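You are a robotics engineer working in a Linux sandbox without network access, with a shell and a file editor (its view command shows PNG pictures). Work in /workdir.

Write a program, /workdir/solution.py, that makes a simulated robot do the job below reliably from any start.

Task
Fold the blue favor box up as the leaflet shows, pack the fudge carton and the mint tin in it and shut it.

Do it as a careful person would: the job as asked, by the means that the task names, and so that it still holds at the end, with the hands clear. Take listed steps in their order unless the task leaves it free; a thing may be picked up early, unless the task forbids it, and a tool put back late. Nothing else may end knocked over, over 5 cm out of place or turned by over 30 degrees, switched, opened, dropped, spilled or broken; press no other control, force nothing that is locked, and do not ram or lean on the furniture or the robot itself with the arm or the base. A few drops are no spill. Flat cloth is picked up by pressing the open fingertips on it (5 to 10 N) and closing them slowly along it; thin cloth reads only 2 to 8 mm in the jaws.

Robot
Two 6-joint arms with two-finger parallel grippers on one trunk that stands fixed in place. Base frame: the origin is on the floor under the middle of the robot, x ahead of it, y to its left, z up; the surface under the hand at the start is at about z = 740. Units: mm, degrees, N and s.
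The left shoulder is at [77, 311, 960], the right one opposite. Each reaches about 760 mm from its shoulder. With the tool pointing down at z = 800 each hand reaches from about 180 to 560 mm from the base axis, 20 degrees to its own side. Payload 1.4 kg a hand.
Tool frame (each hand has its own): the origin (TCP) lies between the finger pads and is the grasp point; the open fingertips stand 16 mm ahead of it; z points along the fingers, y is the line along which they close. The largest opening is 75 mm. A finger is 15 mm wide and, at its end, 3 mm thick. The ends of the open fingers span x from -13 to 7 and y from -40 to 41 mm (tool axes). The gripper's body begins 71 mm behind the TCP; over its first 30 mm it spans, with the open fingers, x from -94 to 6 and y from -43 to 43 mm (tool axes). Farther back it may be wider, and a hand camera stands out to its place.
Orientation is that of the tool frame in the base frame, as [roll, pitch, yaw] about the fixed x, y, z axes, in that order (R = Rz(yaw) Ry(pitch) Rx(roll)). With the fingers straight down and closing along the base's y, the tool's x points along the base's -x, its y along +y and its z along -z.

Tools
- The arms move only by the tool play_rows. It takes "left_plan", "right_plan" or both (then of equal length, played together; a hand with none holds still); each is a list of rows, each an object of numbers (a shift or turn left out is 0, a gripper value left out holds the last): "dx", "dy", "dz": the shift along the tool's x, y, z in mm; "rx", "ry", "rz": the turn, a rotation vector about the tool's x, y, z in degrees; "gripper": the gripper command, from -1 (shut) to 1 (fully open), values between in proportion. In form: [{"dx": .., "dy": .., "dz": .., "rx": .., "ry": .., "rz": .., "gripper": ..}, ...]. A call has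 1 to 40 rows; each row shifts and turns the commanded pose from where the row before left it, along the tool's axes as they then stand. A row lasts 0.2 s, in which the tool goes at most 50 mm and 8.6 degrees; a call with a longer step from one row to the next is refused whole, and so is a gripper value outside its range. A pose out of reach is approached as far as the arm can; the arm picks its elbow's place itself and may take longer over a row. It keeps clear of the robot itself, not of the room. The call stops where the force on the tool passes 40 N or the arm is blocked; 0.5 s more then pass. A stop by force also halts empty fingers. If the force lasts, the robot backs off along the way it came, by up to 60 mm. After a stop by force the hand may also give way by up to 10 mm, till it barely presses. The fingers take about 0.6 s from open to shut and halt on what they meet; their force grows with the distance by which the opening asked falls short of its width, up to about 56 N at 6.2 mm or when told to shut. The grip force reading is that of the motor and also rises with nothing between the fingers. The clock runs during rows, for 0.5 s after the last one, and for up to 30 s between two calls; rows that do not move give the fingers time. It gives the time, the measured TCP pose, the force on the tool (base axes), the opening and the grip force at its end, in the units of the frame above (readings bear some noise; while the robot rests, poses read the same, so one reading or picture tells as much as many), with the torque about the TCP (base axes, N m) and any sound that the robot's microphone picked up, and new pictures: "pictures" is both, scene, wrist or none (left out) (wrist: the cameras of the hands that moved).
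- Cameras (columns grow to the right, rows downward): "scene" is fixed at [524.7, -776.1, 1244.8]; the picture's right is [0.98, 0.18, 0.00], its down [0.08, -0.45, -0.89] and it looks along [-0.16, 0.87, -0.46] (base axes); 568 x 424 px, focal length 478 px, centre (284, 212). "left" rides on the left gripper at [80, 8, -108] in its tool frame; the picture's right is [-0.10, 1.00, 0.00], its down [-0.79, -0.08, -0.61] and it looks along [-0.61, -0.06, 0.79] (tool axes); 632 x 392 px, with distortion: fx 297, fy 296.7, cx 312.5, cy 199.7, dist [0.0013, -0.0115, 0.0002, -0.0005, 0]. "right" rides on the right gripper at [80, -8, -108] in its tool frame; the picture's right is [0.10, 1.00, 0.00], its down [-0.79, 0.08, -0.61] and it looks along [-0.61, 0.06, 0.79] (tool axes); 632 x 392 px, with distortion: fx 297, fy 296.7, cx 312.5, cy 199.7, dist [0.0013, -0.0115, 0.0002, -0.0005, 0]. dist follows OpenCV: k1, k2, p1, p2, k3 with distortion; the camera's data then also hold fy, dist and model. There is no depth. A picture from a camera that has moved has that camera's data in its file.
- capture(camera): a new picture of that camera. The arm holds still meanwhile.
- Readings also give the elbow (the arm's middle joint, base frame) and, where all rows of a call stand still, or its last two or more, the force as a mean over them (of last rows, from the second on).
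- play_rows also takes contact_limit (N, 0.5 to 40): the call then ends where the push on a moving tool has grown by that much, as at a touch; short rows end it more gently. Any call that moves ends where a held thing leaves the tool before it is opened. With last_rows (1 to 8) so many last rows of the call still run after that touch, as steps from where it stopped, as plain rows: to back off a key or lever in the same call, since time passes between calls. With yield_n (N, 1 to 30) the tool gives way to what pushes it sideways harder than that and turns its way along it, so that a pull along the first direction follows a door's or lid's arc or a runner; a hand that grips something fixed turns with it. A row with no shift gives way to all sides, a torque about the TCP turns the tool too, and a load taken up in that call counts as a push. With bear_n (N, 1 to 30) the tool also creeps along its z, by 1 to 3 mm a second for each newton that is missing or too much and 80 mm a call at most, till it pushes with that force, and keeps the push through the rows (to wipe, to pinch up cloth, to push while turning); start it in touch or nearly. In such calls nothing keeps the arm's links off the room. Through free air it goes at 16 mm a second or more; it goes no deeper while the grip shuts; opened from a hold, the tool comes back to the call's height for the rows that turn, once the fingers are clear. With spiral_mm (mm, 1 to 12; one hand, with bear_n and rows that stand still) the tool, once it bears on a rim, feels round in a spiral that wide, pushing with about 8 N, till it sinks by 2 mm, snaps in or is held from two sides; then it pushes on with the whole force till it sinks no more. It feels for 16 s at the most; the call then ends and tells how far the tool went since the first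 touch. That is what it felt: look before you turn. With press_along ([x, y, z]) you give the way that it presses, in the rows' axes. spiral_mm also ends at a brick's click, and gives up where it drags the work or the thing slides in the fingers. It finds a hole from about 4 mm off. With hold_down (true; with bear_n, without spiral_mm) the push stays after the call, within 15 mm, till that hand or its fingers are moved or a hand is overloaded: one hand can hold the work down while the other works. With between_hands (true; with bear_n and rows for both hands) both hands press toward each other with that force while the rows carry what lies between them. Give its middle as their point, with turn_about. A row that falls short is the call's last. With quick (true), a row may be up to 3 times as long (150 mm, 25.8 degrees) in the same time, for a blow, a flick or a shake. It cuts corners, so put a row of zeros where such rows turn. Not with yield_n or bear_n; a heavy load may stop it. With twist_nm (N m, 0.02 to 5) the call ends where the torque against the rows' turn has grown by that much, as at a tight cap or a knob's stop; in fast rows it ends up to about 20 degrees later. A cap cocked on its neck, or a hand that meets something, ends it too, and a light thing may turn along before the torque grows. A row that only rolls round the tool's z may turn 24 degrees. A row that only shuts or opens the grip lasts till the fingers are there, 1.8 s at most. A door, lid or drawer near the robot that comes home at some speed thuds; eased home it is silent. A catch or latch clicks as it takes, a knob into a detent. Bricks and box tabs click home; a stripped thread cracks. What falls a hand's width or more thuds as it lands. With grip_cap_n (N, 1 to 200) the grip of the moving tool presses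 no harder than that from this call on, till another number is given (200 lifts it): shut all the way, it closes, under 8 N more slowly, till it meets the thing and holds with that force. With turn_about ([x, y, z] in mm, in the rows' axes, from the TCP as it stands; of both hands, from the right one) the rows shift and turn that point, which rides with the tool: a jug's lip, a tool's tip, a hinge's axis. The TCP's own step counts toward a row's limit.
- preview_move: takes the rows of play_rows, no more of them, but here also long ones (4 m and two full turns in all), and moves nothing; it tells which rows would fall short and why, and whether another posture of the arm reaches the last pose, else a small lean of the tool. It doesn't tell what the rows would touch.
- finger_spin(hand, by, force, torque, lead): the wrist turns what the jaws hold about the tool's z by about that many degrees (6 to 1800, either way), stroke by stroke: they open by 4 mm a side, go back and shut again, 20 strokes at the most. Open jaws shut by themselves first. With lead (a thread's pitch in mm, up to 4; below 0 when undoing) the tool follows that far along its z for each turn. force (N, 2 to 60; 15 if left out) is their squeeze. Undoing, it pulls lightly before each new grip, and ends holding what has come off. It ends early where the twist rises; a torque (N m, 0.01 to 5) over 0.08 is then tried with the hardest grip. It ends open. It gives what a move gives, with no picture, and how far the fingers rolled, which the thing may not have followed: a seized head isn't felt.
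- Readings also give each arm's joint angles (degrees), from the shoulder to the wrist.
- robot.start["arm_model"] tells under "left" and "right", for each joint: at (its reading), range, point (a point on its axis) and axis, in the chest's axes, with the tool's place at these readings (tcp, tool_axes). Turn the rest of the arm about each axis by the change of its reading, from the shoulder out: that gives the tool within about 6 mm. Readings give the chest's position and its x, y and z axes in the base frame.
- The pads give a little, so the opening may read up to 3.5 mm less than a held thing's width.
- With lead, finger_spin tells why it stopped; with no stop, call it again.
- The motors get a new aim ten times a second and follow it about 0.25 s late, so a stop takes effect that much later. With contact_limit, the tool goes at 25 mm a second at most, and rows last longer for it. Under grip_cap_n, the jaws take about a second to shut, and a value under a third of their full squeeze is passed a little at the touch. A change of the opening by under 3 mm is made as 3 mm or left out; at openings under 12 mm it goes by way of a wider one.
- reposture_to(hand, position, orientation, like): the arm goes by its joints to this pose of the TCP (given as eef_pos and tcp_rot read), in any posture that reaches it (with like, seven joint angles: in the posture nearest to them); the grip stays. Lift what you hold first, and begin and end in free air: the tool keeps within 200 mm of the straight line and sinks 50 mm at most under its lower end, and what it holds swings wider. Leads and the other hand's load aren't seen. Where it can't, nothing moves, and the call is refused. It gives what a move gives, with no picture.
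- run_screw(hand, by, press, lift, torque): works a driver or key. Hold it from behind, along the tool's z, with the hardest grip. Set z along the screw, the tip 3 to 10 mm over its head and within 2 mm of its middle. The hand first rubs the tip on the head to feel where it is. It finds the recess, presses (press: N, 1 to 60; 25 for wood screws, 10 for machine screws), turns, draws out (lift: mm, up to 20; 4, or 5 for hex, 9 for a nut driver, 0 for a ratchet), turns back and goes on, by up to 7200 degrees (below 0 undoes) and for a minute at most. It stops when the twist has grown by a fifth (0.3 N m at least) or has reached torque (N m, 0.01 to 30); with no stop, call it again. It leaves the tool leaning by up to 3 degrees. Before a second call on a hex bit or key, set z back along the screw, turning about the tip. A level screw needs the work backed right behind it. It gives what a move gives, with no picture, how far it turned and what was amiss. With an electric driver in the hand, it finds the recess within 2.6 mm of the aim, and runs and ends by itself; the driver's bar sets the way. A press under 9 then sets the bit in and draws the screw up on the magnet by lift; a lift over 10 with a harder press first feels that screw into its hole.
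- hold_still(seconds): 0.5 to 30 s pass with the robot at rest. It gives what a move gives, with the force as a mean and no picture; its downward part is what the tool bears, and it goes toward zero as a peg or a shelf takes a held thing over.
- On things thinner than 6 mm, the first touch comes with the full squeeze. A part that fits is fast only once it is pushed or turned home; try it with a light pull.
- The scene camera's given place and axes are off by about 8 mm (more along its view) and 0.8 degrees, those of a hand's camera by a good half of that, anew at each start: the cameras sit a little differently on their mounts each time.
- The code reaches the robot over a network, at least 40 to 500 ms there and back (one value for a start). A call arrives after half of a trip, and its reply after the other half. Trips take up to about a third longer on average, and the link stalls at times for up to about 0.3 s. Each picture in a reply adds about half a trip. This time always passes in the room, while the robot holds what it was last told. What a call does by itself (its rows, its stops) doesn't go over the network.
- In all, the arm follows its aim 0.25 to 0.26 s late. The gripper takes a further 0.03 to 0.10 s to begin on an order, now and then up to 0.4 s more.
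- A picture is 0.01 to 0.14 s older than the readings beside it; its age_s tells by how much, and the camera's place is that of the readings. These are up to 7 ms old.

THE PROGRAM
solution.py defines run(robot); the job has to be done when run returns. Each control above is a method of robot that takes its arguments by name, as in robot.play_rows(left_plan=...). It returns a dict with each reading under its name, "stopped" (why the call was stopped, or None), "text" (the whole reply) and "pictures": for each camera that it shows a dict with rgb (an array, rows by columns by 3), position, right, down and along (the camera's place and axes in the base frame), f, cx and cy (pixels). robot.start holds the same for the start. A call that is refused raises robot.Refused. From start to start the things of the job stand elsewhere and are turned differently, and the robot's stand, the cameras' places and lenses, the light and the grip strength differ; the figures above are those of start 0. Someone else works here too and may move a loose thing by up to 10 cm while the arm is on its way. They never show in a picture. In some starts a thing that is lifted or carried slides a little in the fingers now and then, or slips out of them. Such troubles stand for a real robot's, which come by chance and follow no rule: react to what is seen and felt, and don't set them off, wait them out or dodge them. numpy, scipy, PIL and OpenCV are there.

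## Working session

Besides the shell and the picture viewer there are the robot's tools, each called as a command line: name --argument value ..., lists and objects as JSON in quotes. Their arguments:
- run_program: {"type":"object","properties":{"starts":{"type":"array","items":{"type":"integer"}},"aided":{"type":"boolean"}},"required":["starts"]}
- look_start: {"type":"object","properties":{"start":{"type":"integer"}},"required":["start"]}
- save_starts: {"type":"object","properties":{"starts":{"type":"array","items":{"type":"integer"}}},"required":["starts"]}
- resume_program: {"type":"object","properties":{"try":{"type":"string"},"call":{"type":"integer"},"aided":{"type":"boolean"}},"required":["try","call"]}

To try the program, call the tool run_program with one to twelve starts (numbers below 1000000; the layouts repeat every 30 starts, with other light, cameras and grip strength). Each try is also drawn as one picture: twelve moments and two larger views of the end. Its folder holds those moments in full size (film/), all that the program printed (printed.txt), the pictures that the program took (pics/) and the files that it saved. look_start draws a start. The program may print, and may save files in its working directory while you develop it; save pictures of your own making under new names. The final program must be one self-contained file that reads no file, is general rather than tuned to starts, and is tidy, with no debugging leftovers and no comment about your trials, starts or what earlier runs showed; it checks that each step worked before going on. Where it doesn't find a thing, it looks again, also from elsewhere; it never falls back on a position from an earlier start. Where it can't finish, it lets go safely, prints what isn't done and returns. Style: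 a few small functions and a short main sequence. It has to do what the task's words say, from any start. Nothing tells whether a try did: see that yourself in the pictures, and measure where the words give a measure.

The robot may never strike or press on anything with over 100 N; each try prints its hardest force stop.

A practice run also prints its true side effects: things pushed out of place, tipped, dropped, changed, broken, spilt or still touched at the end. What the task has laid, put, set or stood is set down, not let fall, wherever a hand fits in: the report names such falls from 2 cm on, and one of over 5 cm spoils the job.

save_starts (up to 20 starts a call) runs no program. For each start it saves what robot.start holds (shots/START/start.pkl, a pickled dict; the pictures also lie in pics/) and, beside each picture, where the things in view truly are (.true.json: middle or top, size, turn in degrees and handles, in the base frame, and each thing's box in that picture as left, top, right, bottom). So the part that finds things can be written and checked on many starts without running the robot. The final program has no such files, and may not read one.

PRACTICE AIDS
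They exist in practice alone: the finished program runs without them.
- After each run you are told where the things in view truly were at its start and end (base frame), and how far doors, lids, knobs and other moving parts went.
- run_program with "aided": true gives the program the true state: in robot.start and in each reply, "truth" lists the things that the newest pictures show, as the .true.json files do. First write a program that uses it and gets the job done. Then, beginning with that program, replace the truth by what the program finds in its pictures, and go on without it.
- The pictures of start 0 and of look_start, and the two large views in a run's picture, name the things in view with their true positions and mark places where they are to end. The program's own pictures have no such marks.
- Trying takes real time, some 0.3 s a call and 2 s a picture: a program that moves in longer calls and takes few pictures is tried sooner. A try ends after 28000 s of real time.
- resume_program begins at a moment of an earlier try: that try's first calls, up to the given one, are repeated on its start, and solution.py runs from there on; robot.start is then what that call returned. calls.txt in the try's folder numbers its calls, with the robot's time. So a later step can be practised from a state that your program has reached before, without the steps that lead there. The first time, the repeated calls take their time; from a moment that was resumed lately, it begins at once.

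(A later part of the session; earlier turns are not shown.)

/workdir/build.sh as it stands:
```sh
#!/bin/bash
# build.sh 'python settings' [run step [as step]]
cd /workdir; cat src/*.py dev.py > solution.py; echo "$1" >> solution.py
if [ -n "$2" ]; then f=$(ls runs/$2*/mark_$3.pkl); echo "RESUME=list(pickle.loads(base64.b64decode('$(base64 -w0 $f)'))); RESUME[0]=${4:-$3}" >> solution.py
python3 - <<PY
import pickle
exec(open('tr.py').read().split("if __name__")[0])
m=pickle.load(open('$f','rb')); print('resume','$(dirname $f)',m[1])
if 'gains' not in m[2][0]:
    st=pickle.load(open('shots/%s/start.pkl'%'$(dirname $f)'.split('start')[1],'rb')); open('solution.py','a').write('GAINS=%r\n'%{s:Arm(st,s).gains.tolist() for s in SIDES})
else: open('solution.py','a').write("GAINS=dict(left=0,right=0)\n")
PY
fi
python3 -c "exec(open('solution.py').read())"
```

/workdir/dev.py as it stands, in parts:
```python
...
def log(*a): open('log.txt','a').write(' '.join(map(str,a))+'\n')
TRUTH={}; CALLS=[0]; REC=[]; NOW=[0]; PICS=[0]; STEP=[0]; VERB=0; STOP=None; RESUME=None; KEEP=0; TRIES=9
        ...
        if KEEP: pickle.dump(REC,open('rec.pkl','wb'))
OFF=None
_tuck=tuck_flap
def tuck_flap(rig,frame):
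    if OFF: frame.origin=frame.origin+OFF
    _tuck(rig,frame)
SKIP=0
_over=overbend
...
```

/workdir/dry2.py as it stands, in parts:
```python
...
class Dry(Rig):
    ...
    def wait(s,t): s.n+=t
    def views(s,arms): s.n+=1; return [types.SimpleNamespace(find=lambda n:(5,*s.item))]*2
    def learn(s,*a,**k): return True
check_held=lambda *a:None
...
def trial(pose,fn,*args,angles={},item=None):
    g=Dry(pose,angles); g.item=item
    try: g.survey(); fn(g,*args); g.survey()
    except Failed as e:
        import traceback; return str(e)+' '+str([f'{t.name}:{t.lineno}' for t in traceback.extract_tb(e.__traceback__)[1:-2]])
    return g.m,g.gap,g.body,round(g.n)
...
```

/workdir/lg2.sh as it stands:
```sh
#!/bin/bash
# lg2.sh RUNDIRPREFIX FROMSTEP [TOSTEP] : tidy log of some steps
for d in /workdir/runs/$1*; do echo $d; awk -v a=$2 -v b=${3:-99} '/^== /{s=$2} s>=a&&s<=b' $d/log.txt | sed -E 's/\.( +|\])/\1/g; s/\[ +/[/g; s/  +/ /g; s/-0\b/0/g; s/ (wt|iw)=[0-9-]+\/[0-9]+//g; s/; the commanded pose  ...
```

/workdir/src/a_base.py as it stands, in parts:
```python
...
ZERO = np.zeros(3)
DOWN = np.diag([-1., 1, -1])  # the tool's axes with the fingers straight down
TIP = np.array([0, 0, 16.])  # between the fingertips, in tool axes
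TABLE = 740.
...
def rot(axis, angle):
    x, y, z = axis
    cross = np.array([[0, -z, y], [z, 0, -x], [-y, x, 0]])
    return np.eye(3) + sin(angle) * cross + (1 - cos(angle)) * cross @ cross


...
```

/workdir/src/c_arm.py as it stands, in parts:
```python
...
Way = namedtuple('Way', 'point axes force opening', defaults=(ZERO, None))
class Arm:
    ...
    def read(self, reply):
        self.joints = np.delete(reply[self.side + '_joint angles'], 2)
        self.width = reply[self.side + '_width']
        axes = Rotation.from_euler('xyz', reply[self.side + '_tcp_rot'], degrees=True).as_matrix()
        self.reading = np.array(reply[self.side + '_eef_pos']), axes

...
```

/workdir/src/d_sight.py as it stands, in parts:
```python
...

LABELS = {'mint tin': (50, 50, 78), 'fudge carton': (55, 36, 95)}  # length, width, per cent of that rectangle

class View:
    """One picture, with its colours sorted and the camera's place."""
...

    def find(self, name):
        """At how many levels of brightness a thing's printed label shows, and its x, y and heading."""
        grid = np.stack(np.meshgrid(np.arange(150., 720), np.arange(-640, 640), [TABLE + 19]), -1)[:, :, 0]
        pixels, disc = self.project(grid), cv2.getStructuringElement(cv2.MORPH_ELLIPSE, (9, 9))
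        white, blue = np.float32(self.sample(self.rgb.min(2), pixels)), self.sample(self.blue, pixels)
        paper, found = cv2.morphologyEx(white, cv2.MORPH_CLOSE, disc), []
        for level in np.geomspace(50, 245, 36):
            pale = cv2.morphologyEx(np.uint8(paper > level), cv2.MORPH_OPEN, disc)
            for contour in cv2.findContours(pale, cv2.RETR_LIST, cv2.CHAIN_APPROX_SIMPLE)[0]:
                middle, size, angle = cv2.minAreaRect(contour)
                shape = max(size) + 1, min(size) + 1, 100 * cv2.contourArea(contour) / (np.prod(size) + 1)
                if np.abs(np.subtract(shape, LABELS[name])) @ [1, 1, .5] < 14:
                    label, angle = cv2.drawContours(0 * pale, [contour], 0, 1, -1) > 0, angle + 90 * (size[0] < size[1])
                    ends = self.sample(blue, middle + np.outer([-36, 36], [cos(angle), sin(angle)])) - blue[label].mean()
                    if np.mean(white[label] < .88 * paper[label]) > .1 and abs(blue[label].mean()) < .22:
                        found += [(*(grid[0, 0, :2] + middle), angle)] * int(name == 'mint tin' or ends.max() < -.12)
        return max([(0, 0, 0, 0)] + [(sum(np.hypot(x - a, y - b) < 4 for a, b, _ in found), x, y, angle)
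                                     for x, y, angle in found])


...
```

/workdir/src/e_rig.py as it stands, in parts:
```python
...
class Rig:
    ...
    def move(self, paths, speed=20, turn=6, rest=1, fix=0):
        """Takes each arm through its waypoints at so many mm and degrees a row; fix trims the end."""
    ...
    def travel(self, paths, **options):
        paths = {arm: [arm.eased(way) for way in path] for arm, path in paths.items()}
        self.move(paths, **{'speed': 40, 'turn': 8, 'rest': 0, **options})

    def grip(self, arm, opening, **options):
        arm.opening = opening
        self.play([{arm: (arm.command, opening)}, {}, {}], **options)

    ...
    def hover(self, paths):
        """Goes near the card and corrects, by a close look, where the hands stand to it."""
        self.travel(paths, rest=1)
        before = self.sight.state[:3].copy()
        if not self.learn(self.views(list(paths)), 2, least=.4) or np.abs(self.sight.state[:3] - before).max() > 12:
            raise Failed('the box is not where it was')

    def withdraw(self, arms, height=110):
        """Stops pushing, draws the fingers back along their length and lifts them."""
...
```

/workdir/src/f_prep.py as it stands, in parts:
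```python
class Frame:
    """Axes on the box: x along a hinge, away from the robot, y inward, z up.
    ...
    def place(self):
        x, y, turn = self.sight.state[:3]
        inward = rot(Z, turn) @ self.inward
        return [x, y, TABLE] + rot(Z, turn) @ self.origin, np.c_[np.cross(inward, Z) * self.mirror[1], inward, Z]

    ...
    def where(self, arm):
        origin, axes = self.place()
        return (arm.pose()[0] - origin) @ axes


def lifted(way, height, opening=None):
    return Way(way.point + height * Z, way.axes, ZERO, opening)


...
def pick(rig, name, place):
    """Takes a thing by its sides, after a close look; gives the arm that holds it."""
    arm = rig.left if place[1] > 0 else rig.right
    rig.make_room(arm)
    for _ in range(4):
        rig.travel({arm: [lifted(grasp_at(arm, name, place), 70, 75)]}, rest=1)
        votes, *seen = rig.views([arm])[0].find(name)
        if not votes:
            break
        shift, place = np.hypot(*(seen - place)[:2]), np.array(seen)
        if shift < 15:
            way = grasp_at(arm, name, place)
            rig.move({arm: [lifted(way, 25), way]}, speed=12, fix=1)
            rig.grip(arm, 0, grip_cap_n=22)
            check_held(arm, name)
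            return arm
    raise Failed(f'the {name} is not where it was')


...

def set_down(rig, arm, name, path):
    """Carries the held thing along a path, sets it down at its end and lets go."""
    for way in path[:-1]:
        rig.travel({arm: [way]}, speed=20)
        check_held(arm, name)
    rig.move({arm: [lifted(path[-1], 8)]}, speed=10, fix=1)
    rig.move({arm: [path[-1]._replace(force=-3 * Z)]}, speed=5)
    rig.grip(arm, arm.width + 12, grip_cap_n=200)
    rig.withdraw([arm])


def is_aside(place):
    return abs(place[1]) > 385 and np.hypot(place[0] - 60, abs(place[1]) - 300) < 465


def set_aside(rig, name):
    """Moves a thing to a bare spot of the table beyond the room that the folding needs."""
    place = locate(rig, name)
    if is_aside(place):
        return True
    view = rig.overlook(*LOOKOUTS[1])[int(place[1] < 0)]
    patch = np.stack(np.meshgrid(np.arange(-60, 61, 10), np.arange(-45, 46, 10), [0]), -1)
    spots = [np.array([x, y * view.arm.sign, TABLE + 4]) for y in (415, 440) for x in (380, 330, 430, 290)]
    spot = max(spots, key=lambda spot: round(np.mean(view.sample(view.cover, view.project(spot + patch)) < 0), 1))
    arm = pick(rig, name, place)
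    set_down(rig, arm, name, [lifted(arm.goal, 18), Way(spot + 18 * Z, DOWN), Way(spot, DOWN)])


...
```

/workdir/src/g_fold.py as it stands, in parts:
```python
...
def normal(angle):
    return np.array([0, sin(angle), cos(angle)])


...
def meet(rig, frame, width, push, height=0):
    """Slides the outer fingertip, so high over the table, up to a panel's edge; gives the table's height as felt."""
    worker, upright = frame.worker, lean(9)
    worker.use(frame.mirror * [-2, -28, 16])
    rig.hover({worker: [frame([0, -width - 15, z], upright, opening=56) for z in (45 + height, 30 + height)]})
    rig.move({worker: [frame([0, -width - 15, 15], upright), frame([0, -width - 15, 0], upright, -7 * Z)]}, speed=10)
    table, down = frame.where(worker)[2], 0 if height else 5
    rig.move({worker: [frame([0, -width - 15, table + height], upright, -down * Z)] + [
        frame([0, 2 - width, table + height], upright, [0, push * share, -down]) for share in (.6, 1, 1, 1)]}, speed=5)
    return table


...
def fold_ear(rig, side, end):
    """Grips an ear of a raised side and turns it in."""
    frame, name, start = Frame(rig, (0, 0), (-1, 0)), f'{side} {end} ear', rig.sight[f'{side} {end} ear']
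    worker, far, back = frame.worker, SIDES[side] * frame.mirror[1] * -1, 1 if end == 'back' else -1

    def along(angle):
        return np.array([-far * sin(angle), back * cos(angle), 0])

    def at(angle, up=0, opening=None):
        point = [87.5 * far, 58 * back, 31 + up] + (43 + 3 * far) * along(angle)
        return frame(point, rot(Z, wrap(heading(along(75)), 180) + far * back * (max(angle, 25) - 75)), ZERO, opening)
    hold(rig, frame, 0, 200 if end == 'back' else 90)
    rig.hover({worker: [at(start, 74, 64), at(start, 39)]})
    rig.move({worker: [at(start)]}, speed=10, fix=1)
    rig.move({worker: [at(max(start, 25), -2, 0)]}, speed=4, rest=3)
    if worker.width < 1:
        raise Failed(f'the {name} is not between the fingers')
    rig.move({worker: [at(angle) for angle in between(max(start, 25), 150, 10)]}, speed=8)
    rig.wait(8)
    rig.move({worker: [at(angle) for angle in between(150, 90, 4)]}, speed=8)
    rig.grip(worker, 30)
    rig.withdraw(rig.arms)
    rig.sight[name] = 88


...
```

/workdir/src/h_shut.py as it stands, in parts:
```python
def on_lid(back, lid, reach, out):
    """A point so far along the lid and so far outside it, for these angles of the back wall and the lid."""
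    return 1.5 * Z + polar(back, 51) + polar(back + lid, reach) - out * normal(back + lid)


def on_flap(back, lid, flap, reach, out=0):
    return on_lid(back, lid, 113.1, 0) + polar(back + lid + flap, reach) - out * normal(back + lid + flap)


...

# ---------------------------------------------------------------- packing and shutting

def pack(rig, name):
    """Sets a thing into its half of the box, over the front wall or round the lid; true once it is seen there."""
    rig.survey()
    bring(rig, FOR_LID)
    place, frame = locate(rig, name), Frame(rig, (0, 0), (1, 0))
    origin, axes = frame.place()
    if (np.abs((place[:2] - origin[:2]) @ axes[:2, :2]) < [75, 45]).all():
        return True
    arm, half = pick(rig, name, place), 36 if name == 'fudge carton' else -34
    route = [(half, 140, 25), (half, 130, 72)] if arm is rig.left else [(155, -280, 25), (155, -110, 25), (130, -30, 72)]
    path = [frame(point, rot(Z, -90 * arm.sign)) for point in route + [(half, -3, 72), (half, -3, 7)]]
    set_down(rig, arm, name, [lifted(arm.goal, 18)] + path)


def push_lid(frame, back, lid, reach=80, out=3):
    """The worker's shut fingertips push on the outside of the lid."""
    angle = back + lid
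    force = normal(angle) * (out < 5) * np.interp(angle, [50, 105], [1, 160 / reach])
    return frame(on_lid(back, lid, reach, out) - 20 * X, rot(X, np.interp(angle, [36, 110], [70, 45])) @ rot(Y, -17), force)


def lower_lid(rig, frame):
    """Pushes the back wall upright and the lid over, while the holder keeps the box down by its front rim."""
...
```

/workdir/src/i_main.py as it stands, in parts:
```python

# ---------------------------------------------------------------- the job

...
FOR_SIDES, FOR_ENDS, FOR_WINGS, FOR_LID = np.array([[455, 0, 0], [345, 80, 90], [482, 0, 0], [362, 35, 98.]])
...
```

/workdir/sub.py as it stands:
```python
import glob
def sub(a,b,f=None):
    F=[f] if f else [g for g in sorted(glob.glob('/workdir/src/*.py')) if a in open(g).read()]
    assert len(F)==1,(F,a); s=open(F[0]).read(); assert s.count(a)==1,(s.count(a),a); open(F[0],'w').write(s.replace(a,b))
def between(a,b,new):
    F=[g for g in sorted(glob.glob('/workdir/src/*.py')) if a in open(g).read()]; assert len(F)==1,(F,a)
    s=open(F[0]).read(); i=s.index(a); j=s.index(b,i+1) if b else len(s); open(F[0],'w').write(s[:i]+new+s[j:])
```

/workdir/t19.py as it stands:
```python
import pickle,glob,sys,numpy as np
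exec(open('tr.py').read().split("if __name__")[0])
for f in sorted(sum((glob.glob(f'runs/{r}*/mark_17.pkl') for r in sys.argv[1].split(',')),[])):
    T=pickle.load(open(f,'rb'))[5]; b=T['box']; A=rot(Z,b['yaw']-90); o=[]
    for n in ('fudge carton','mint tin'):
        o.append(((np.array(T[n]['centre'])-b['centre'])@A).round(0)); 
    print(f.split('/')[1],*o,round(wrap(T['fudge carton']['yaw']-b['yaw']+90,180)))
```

```bash
cd /workdir; python3 - <<'E'
from sub import *
sub("""    table, down = frame.where(worker)[2], 0 if height else 5
    rig.move({worker: [frame([0, -width - 15, table + height], upright, -down * Z)] + [
        frame([0, 2 - width, table + height], upright, [0, push * share, -down]) for share in (.6, 1, 1, 1)]}, speed=5)
    return table
""","""    table = frame.where(worker)[2]
    if height:
        rig.move({worker: [frame([0, -width - 15, table + height], upright)]}, speed=5, rest=0)
    for down in [0] if height else [5, 3, 1]:  # a fingertip that clings to the table is eased
        slide = [frame([0, 2 - width, table + height], upright, [0, push * share, -down]) for share in (.6, 1, 1, 1)]
        rig.move({worker: slide}, speed=5)
        if frame.where(worker)[1] > -width - 6:
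            break
    return table
""")
sub("""    rig.grip(worker, 30)
    rig.withdraw(rig.arms)
""","""    rig.move({worker: [at(88, 1, 30)]}, rest=3)
    rig.withdraw(rig.arms)
""")
sub("LABELS = {'mint tin': (50, 50, 78), 'fudge carton': (55, 36, 95)}","LABELS = {'fudge carton': (55, 36, 95), 'mint tin': (50, 50, 78)}")
sub("def find(self, name):","def find(self, name, height=TABLE + 19):")
sub("np.arange(-640, 640), [TABLE + 19]), -1)","np.arange(-640, 640), [height]), -1)")
sub("rig.move({arm: [lifted(way, 25), way]}, speed=12, fix=1)","rig.move({arm: [lifted(way, 25, LABELS[name][1] + 22), way]}, speed=12, fix=1)")
between("def set_down(rig","def is_aside",'''def carry_thing(rig, arm, name, path):
    for way in path:
        rig.travel({arm: [way]}, speed=20)
        check_held(arm, name)


def set_down(rig, arm, name, way):
    """Sets the held thing down, allowing for where it sits in the fingers, and lets go."""
    view = rig.views([arm])[0]
    tip = view.tcp + view.tool @ TIP
    votes, x, y, _ = view.find(name, tip[2] + 15)
    off = np.array([x - tip[0], y - tip[1], 0]) @ view.tool[:, 0]
    way = way._replace(point=way.point - way.axes[:, 0] * (off if votes > 1 and abs(off) < 25 else 0))
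    rig.move({arm: [Way(np.r_[way.point[:2], arm.goal.point[2]], way.axes), lifted(way, 8)]}, speed=10, fix=1)
    rig.move({arm: [way._replace(force=-3 * Z)]}, speed=5)
    rig.grip(arm, arm.width + 12, grip_cap_n=200)
    rig.withdraw([arm])


''')
sub("""    set_down(rig, arm, name, [lifted(arm.goal, 18), Way(spot + 18 * Z, DOWN), Way(spot, DOWN)])
""","""    carry_thing(rig, arm, name, [lifted(arm.goal, 18), Way(spot + 18 * Z, DOWN)])
    set_down(rig, arm, name, Way(spot, DOWN))
""")
between("    origin, axes = frame.place()\n    if (np.abs((place","def push_lid(",'''    (origin, axes), (half, room) = frame.place(), PLACES[name]
    x, y = (place[:2] - origin[:2]) @ axes[:2, :2]
    if abs(x) < 75 and -45 < y < room:
        return True
    arm = pick(rig, name, place)
    if np.hypot(x, y) < 170:
        rise, route = 68, []
    elif arm is rig.left:
        rise, route = 18, [(half, 140, 25), (half, 130, 72)]
    else:
        rise, route = 18, [(155, -280, 25), (155, -110, 25), (130, -30, 72)]
    *path, end = [frame(point, rot(Z, -90 * arm.sign)) for point in route + [(half, -3, 72), (half, -3, 7)]]
    carry_thing(rig, arm, name, [lifted(arm.goal, rise)] + path)
    set_down(rig, arm, name, end)


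''')
sub("""# ---------------------------------------------------------------- packing and shutting

""","""# ---------------------------------------------------------------- packing and shutting

# Each thing's place along the box, and how far toward the front it may lie and leave room for the flap.
PLACES = {'fudge carton': (36, 7), 'mint tin': (-34, 27)}


""")
between("def tuck_flap(rig","# ---------------------------------------------------------------- the job",'''def front_finger(frame, point, tilt, opening, force=ZERO):
    return frame(point - rot(X, -tilt) @ Y * opening / 2, rot(X, -tilt) @ rot(Y, -5), force, opening)


def behind_box(frame, y, push=0, z=44):
    return frame([0, y, z], rot(X, 38) @ rot(Y, -12), [0, push, -.3 * push])


def tuck_flap(rig, frame):
    """One finger keeps the lid down, the other bends the flap in behind the front wall; the back is backed up."""
    backer, tucker = frame.worker, frame.holder

    def flap(lid, angle, push=0, up=0):
        front = on_flap(90, lid, angle, 27, 1.5)
        below = (front - on_lid(90, lid, 0, 1.5)) @ normal(90 + lid)
        tilt = np.degrees(np.arcsin(below / 48)) + lid - 90
        return front_finger(frame, front + up * Z, tilt, 46, push * normal(90 + lid + angle) - Z)
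    rig.move({tucker: [frame([0, 165, 150], rot(X, -30)), flap(61, 60, 0, 22)]}, speed=15, fix=1)
    rig.move({tucker: [flap(61, 66, 1)]}, speed=4)
    retreat = [push_lid(frame, 90, 61, 40, 18), behind_box(frame, -22, 0, 85), behind_box(frame, -22)]
    rig.move({backer: retreat}, speed=12, rest=0)
    rig.move({backer: [behind_box(frame, -3)]}, speed=5, fix=1)
    for lid, angle, push in (61, 80, 2.3), (61, 95, 3.8), (62, 107, 4.5), (68, 107, 4.5), (73, 105, 4.3):
        rig.move({tucker: [flap(lid, angle, push)], backer: [behind_box(frame, -3, push + .5)]}, speed=4)
    for y, z, tilt, opening, push in (111, 60, 6, 46, 2.5), (120, 59, 0, 52, 0):
        rig.move({tucker: [front_finger(frame, [0, y, z], tilt, opening, [0, -push, -3])],
                  backer: [behind_box(frame, -3, push + 1)]}, speed=3)


def shut(rig):
    """Brings the lid down with its flap inside, unless that is in already, and presses it flush."""
    frame = Frame(rig, (-61.5, 0), (1, 0))
    if rig.sight['back wall'] < 70:
        lower_lid(rig, frame)
        tuck_flap(rig, frame)
    else:
        rig.hover({frame.worker: [behind_box(frame, -60, 0, 120)],
                   frame.holder: [front_finger(frame, [0, 120, 125], 0, 52)]})
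    rig.move({frame.holder: [front_finger(frame, [0, 120, 54], -3, 52, -6 * Z)]}, speed=3)
    rig.wait(8)
    rig.move({frame.worker: [behind_box(frame, -30), behind_box(frame, -60, 0, 120)]}, speed=15)
    rig.withdraw([frame.holder])
    rig.sight['back wall'], rig.sight['lid'], rig.sight['lid flap'] = 89, 90, 88


''')
E
python3 - <<'E'
s=open('/workdir/dev.py').read()
s=s.replace("OFF=None\n_tuck=tuck_flap\ndef tuck_flap(rig,frame):\n    if OFF: frame.origin=frame.origin+OFF\n    _tuck(rig,frame)\n","")
s+='''
GOFF=0
_grasp=grasp_at
def grasp_at(arm,name,place):
    w=_grasp(arm,name,place); return w._replace(point=w.point+GOFF*w.axes[:,0])
_find=View.find
def find(self,name,height=TABLE+19):
    r=_find(self,name,height); t=TRUTH.get(name)
    if t and (r[0] or height!=TABLE+19): log(f'  #{CALLS[0]} find',name,self.arm.side[0],r[0],np.array(r[1:]),'err',np.array(r[1:3])-t['centre'][:2],f'z {height-t["centre"][2]-9:.0f}','off',(np.r_[r[1:3],0]-(self.tcp+self.tool@TIP)*[1,1,0])@self.tool[:,:2] if height!=TABLE+19 else '')
    return r
View.find=find
'''
open('/workdir/dev.py','w').write(s)
E
sed -i 's/types.SimpleNamespace(find=lambda n:(5,\*s.item))/types.SimpleNamespace(find=lambda n,h=0:(5,*s.item),tcp=ZERO,tool=np.eye(3))/' dry2.py; python3 dry2.py | sed -n '13,22p'; ./build.sh "VERB=2; KEEP=1; GOFF=10; WATCH=('set_down','carry_thing','pick','shut')" 100_start10 15
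```

```text
fold_flap the panel slipped off the finger ['fold_flap:129', 'crease:113']
raise_back ((19, 'left', 4, 'overlook:108'), (81, 'raise_back:27', 23, 17), (42, 'left', 'hold:24'), 51)
shut ((16, 'right', 5, 'lower_lid:76'), (19, 'tuck_flap:106', 10, 11), (49, 'right', 'lower_lid:84'), 82)
pack
((19, 'left', 4, 'overlook:108'), (101, 'overlook:108', 5, 5), (111, 'left', 'pick:80'), 40)
((14, 'right', 4, 'carry_thing:94'), (100, 'overlook:108', 5, 5), (111, 'right', 'pick:80'), 43)
((19, 'left', 4, 'overlook:108'), (101, 'overlook:108', 5, 5), (105, 'left', 'carry_thing:94'), 41)
((19, 'left', 4, 'overlook:108'), (100, 'overlook:108', 5, 5), (115, 'right', 'pick:80'), 45)
carry ((12, 'left', 4, 'carry:176'), (93, 'overlook:108', 5, 5), (90, 'left', 'carry:179'), 53)
carry ((9, 'left', 4, 'carry:181'), (96, 'overlook:108', 5, 5), (94, 'left', 'carry:177'), 53)
resume runs/100_start10 492Traceback (most recent call last):
  File "<stdin>", line 75, in <module>
  File "/workdir/sub.py", line 7, in between
    s=open(F[0]).read(); i=s.index(a); j=s.index(b,i+1) if b else len(s); open(F[0],'w').write(s[:i]+new+s[j:])
                                         ~~~~~~~^^^^^^^
ValueError: substring not found
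```

```bash
cd /workdir; python3 - <<'E'
from sub import *
between("def tuck_flap(rig",None,'''def front_finger(frame, point, tilt, opening, force=ZERO):
    return frame(point - rot(X, -tilt) @ Y * opening / 2, rot(X, -tilt) @ rot(Y, -5), force, opening)


def behind_box(frame, y, push=0, z=44):
    return frame([0, y, z], rot(X, 38) @ rot(Y, -12), [0, push, -.3 * push])


def tuck_flap(rig, frame):
    """One finger keeps the lid down, the other bends the flap in behind the front wall; the back is backed up."""
    backer, tucker = frame.worker, frame.holder

    def flap(lid, angle, push=0, up=0):
        front = on_flap(90, lid, angle, 27, 1.5)
        below = (front - on_lid(90, lid, 0, 1.5)) @ normal(90 + lid)
        tilt = np.degrees(np.arcsin(below / 48)) + lid - 90
        return front_finger(frame, front + up * Z, tilt, 46, push * normal(90 + lid + angle) - Z)
    rig.move({tucker: [frame([0, 165, 150], rot(X, -30)), flap(61, 60, 0, 22)]}, speed=15, fix=1)
    rig.move({tucker: [flap(61, 66, 1)]}, speed=4)
    retreat = [push_lid(frame, 90, 61, 40, 18), behind_box(frame, -22, 0, 85), behind_box(frame, -22)]
    rig.move({backer: retreat}, speed=12, rest=0)
    rig.move({backer: [behind_box(frame, -3)]}, speed=5, fix=1)
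    for lid, angle, push in (61, 80, 2.3), (61, 95, 3.8), (62, 107, 4.5), (68, 107, 4.5), (73, 105, 4.3):
        rig.move({tucker: [flap(lid, angle, push)], backer: [behind_box(frame, -3, push + .5)]}, speed=4)
    for y, z, tilt, opening, push in (111, 60, 6, 46, 2.5), (120, 59, 0, 52, 0):
        rig.move({tucker: [front_finger(frame, [0, y, z], tilt, opening, [0, -push, -3])],
                  backer: [behind_box(frame, -3, push + 1)]}, speed=3)


def shut(rig):
    """Brings the lid down with its flap inside, unless that is in already, and presses it flush."""
    frame = Frame(rig, (-61.5, 0), (1, 0))
    if rig.sight['back wall'] < 70:
        lower_lid(rig, frame)
        tuck_flap(rig, frame)
    else:
        rig.hover({frame.worker: [behind_box(frame, -60, 0, 120)],
                   frame.holder: [front_finger(frame, [0, 120, 125], 0, 52)]})
    rig.move({frame.holder: [front_finger(frame, [0, 120, 54], -3, 52, -6 * Z)]}, speed=3)
    rig.wait(8)
    rig.move({frame.worker: [behind_box(frame, -30), behind_box(frame, -60, 0, 120)]}, speed=15)
    rig.withdraw([frame.holder])
    rig.sight['back wall'], rig.sight['lid'], rig.sight['lid flap'] = 89, 90, 88
''')
E
cat > t14.py <<'E'
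exec(open('dry2.py').read().split("if __name__")[0])
print(trial(FOR_LID,shut,angles={'back wall':33})); print(trial(FOR_LID,shut,angles={'back wall':88}))
for n in LABELS:
  for it in ((400,55,100),(330,70,0),(330,-10,20),(380,140,0),(480,30,0)): print(n,it,trial(FOR_LID,pack,n,item=it))
E
python3 t14.py;  ./build.sh "VERB=2; KEEP=1; GOFF=10; WATCH=('set_down','carry_thing','pick','shut')" 100_start10 15
```

```text
((16, 'right', 5, 'lower_lid:76'), (19, 'tuck_flap:110', 10, 11), (49, 'right', 'lower_lid:84'), 82)
((18, 'right', 4, 'overlook:108'), (42, 'shut:127', 6, 9), (84, 'left', 'shut:125'), 30)
fudge carton (400, 55, 100) ((19, 'left', 4, 'overlook:108'), (101, 'overlook:108', 5, 5), (132, 'right', 'make_room:101'), 34)
fudge carton (330, 70, 0) ((19, 'left', 4, 'overlook:108'), (101, 'overlook:108', 5, 5), (61, 'left', 'pick:80'), 37)
fudge carton (330, -10, 20) ((19, 'left', 4, 'overlook:108'), (100, 'overlook:108', 5, 5), (256, 'left', 'overlook:108'), 9)
fudge carton (380, 140, 0) ((19, 'left', 4, 'overlook:108'), (101, 'overlook:108', 5, 5), (113, 'left', 'pick:80'), 37)
fudge carton (480, 30, 0) ((19, 'left', 4, 'overlook:108'), (101, 'overlook:108', 5, 5), (132, 'right', 'make_room:101'), 37)
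mint tin (400, 55, 100) ((19, 'left', 4, 'overlook:108'), (100, 'overlook:108', 5, 5), (256, 'left', 'overlook:108'), 9)
mint tin (330, 70, 0) ((19, 'left', 4, 'overlook:108'), (101, 'overlook:108', 5, 5), (87, 'left', 'pick:80'), 35)
mint tin (330, -10, 20) ((19, 'left', 4, 'overlook:108'), (100, 'overlook:108', 5, 5), (256, 'left', 'overlook:108'), 9)
mint tin (380, 140, 0) ((19, 'left', 4, 'overlook:108'), (101, 'overlook:108', 5, 5), (125, 'left', 'pick:80'), 36)
mint tin (480, 30, 0) ((19, 'left', 4, 'overlook:108'), (101, 'overlook:108', 5, 5), (132, 'right', 'make_room:101'), 36)
resume runs/100_start10 492
```

resume_program --try "runs/100_start10" --call 492 --aided true

```text
start 10: the program ran to its end; ended at 1318 s after 91 calls; force stops 0; side effects: none; picture: runs/101_start10/film.png
truly, at the start (base frame, mm): blue favor box middle [405.0, -110.0, 741.0], turned -80.0 degrees; fudge carton middle [485.0, 168.0, 749.0], turned -30.0 degrees; blue favor box inside top [407.0, -109.0, 743.0], turned -80.0 degrees; mint tin middle [293.0, -345.0, 749.0], turned -20.0 degrees; blue favor box right front ear middle [339.0, -235.0, 741.0], turned to -0.0 degrees (shut 90.0, open 0.0); blue favor box left front ear middle [299.0, -15.0, 741.0], turned to -0.0 degrees (shut 90.0, open 0.0); blue favor box front wall middle [319.0, -125.0, 741.0], turned to -0.0 degrees (shut 90.0, open 0.0); blue favor box wall top middle [291.0, -130.0, 741.0], turned to -0.0 degrees (shut 90.0, open 0.0); blue favor box right side middle [425.0, -220.0, 741.0], turned to -0.0 degrees (shut 90.0, open 0.0); blue favor box inner wall middle [263.0, -135.0, 741.0], turned to -0.0 degrees (shut 90.0, open 0.0); blue favor box left side middle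 [385.0, 1.0, 741.0], turned to -0.0 degrees (shut 90.0, open 0.0); blue favor box right back ear middle [510.0, -205.0, 741.0], turned to 0.0 degrees (shut 90.0, open 0.0); blue favor box left back ear middle [471.0, 16.0, 741.0], turned to 0.0 degrees (shut 90.0, open 0.0); blue favor box back wall middle [491.0, -94.0, 741.0], turned to -0.0 degrees (shut 90.0, open 0.0); blue favor box right lid wing middle [592.0, -178.0, 741.0], turned to 0.0 degrees (shut 90.0, open 0.0); blue favor box lid middle [572.0, -80.0, 741.0], turned to -0.0 degrees (shut 90.0, open 0.0)
truly, at the end (base frame, mm): blue favor box wall top middle [348.0, 107.0, 792.0], turned to 93.9 degrees (shut 90.0, open 0.0); blue favor box front wall middle [348.0, 111.0, 767.0], turned to 89.5 degrees (shut 90.0, open 0.0); blue favor box inner wall middle [349.0, 104.0, 767.0], turned to 85.3 degrees (shut 90.0, open 0.0); blue favor box back wall middle [359.0, -13.0, 767.0], turned to 87.7 degrees (shut 90.0, open 0.0); blue favor box lid flap middle [349.0, 99.0, 765.0], turned to 84.1 degrees (shut 90.0, open 0.0); blue favor box lid middle [354.0, 42.0, 789.0], turned to 95.6 degrees (shut 90.0, open 0.0); blue favor box left lid wing middle [435.0, 51.0, 770.0], turned to 92.7 degrees (shut 90.0, open 0.0); blue favor box left side middle [439.0, 56.0, 767.0], turned to 90.9 degrees (shut 90.0, open 0.0); blue favor box right lid wing middle [274.0, 37.0, 771.0], turned to 94.8 degrees (shut 90.0, open 0.0); blue favor box right side middle [268.0, 42.0, 767.0], turned to 90.8 degrees (shut 90.0, open 0.0)
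truly, parts that move: blue favor box right front ear turns from 90 (shut) to 0 (open) degrees: -0 at the start, -32.4 to 149.1 on the way, 89.6 at the end; blue favor box left front ear turns from 90 (shut) to 0 (open) degrees: -0 at the start, -34.4 to 149.4 on the way, 89.6 at the end; blue favor box front wall turns from 90 (shut) to 0 (open) degrees: -0 at the start, -0 to 90.5 on the way, 89.5 at the end; blue favor box wall top turns from 90 (shut) to 0 (open) degrees: -0 at the start, -0 to 98.3 on the way, 93.9 at the end; blue favor box right side turns from 90 (shut) to 0 (open) degrees: -0 at the start, -0 to 147.8 on the way, 90.8 at the end; blue favor box inner wall turns from 90 (shut) to 0 (open) degrees: -0 at the start, -0.8 to 105.2 on the way, 85.3 at the end; blue favor box left side turns from 90 (shut) to 0 (open) degrees: -0 at the start, -0 to 148.3 on the way, 90.9 at the end; blue favor box right back ear turns from 90 (shut) to 0 (open) degrees: 0 at the start, -32.3 to 148 on the way, 89.5 at the end
The box is folded, packed and shut.
```

```bash
cd /workdir; ./lg2.sh 101 15 | sed -E 's/ F\[[^]]*\]//g' | cut -c1-150; python3 t19.py 101
```

```text
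/workdir/runs/101_start10
== 15 pack the fudge carton call 492 t 0
 #494 pack lr ok 0.89 [359 40 460] err [6 0 1] 1s
 #498 find fudge carton l 11 [325 418 180] err [0 4] z 1 off 
 500 pick:5 l[307 412 807] d[-8 -5 -7] w75 fw=90 wt=95 iw=84 bw=30 lf=56 ls=91 lfe=90 lbe=88 llw=93 rs=91 rfe=90 rbe=88 rlw=96 
 #501 find fudge carton l 9 [326 418 180] err [2 4] z 1 off 
 503 pick:12 l[314 416 742] d[-2 -2 -2] w58 
 505 carry_thing:2 l[320 418 760] d[3 0 -2] w36 
 506 carry_thing:2 l[371 180 765] d[0 -4 0] w36 
 507 carry_thing:2 l[374 172 810] d[2 -2 -2] w36 
 508 carry_thing:2 l[397 40 812] d[2 -3 0] w36 
 #509 find fudge carton l 4 [396 28 100] err [6 0] z -2 off [-14 -1]
 511 set_down:7 l[393 60 752] d[1 3 -3] w36 
 512 set_down:8 l[391 58 744] d[-1 2 -3] w36 
 514 set_down:10 l[395 55 852] d[3 -2 2] w48 
 #516 pack lr ok 0.90 [358 40 460] err [5 0 1] 1s
 #518 find fudge carton l 15 [394 43 99] err [6 -2] z -2 off 
 #518 find fudge carton r 12 [394 47 99] err [6 2] z -2 off 
== 16 pack the mint tin call 518 t 1179
 #520 pack lr ok 0.91 [358 41 460] err [5 1 1] 1s
 #524 find mint tin r 13 [336 -416 90] err [8 0] z 1 off 
 526 pick:5 r[325 -414 815] d[-1 -1 1] w74 
 #527 find mint tin r 12 [338 -417 180] err [10 -1] z 1 off 
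 529 pick:12 r[327 -413 743] d[-1 0 -1] w74 
 531 carry_thing:2 r[326 -411 758] d[-2 3 -4] w48 
 532 carry_thing:2 r[560 -203 763] d[2 7 -2] w48 
 533 carry_thing:2 r[523 -39 757] d[-6 3 -8] w48 
 534 carry_thing:2 r[480 32 805] d[-12 -1 -7] w48 bw=28 
 535 carry_thing:2 r[323 36 810] d[-3 4 -2] w48 
 #536 find mint tin r 0 [0 0 0] err [-315 -46] z -1 off [-24 323]
 538 set_down:7 r[323 35 752] d[-3 3 -3] w48 
 539 set_down:8 r[323 33 744] d[-2 1 -3] w48 
 541 set_down:10 r[326 34 848] d[1 2 -2] w60 
 #543 pack lr ok 0.88 [352 44 461] err [5 1 1] 1s
 #545 find mint tin l 24 [322 42 90] err [6 -2] z -2 off 
== 17 fold the back wall and the lid and the lid flap call 545 t 1230
 #547 step lr ok 0.83 [352 46 461] err [5 3 1] bw=24/28 lid=6/0 lf=53/56 4s
 #549 lower_lid l ok 0.60 [350 48 461] err [3 5 1] bw=24/28 lid=5/0 0s
 578 shut:9 l[5 90 50] d[5 -4 -2] w50 bw=88 lid=95 lf=84 lbe=90 rbe=90 
 580 shut:11 r[2 -65 121] d[2 -5 1] w0 
 581 shut:12 l[0 88 114] d[4 -3 4] w50 
 #583 step lr ok 0.86 [359 50 455] err [6 1 0] bw=93/88 lid=84/96 lf=86/84 4s
END call 583 t 1317.3 pics 17
101_start10 [ -2. -37.  11.] [ 7. 31. 11.] 0
```

```bash
cd /workdir && wc -l src/*.py && cat build.sh && ls runs | tail -5
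```

```text
   66 src/a_base.py
   90 src/b_card.py
  141 src/c_arm.py
  246 src/d_sight.py
  144 src/e_rig.py
  194 src/f_prep.py
  236 src/g_fold.py
  129 src/h_shut.py
   56 src/i_main.py
 1302 total
#!/bin/bash
# build.sh 'python settings' [run step [as step]]
cd /workdir; cat src/*.py dev.py > solution.py; echo "$1" >> solution.py
if [ -n "$2" ]; then f=$(ls runs/$2*/mark_$3.pkl); echo "RESUME=list(pickle.loads(base64.b64decode('$(base64 -w0 $f)'))); RESUME[0]=${4:-$3}" >> solution.py
python3 - <<PY
import pickle
exec(open('tr.py').read().split("if __name__")[0])
m=pickle.load(open('$f','rb')); print('resume','$(dirname $f)',m[1])
if 'gains' not in m[2][0]:
    st=pickle.load(open('shots/%s/start.pkl'%'$(dirname $f)'.split('start')[1],'rb')); open('solution.py','a').write('GAINS=%r\n'%{s:Arm(st,s).gains.tolist() for s in SIDES})
else: open('solution.py','a').write("GAINS=dict(left=0,right=0)\n")
PY
fi
python3 -c "exec(open('solution.py').read())"
100_start10
100_start11
100_start8
100_start9
101_start10
```

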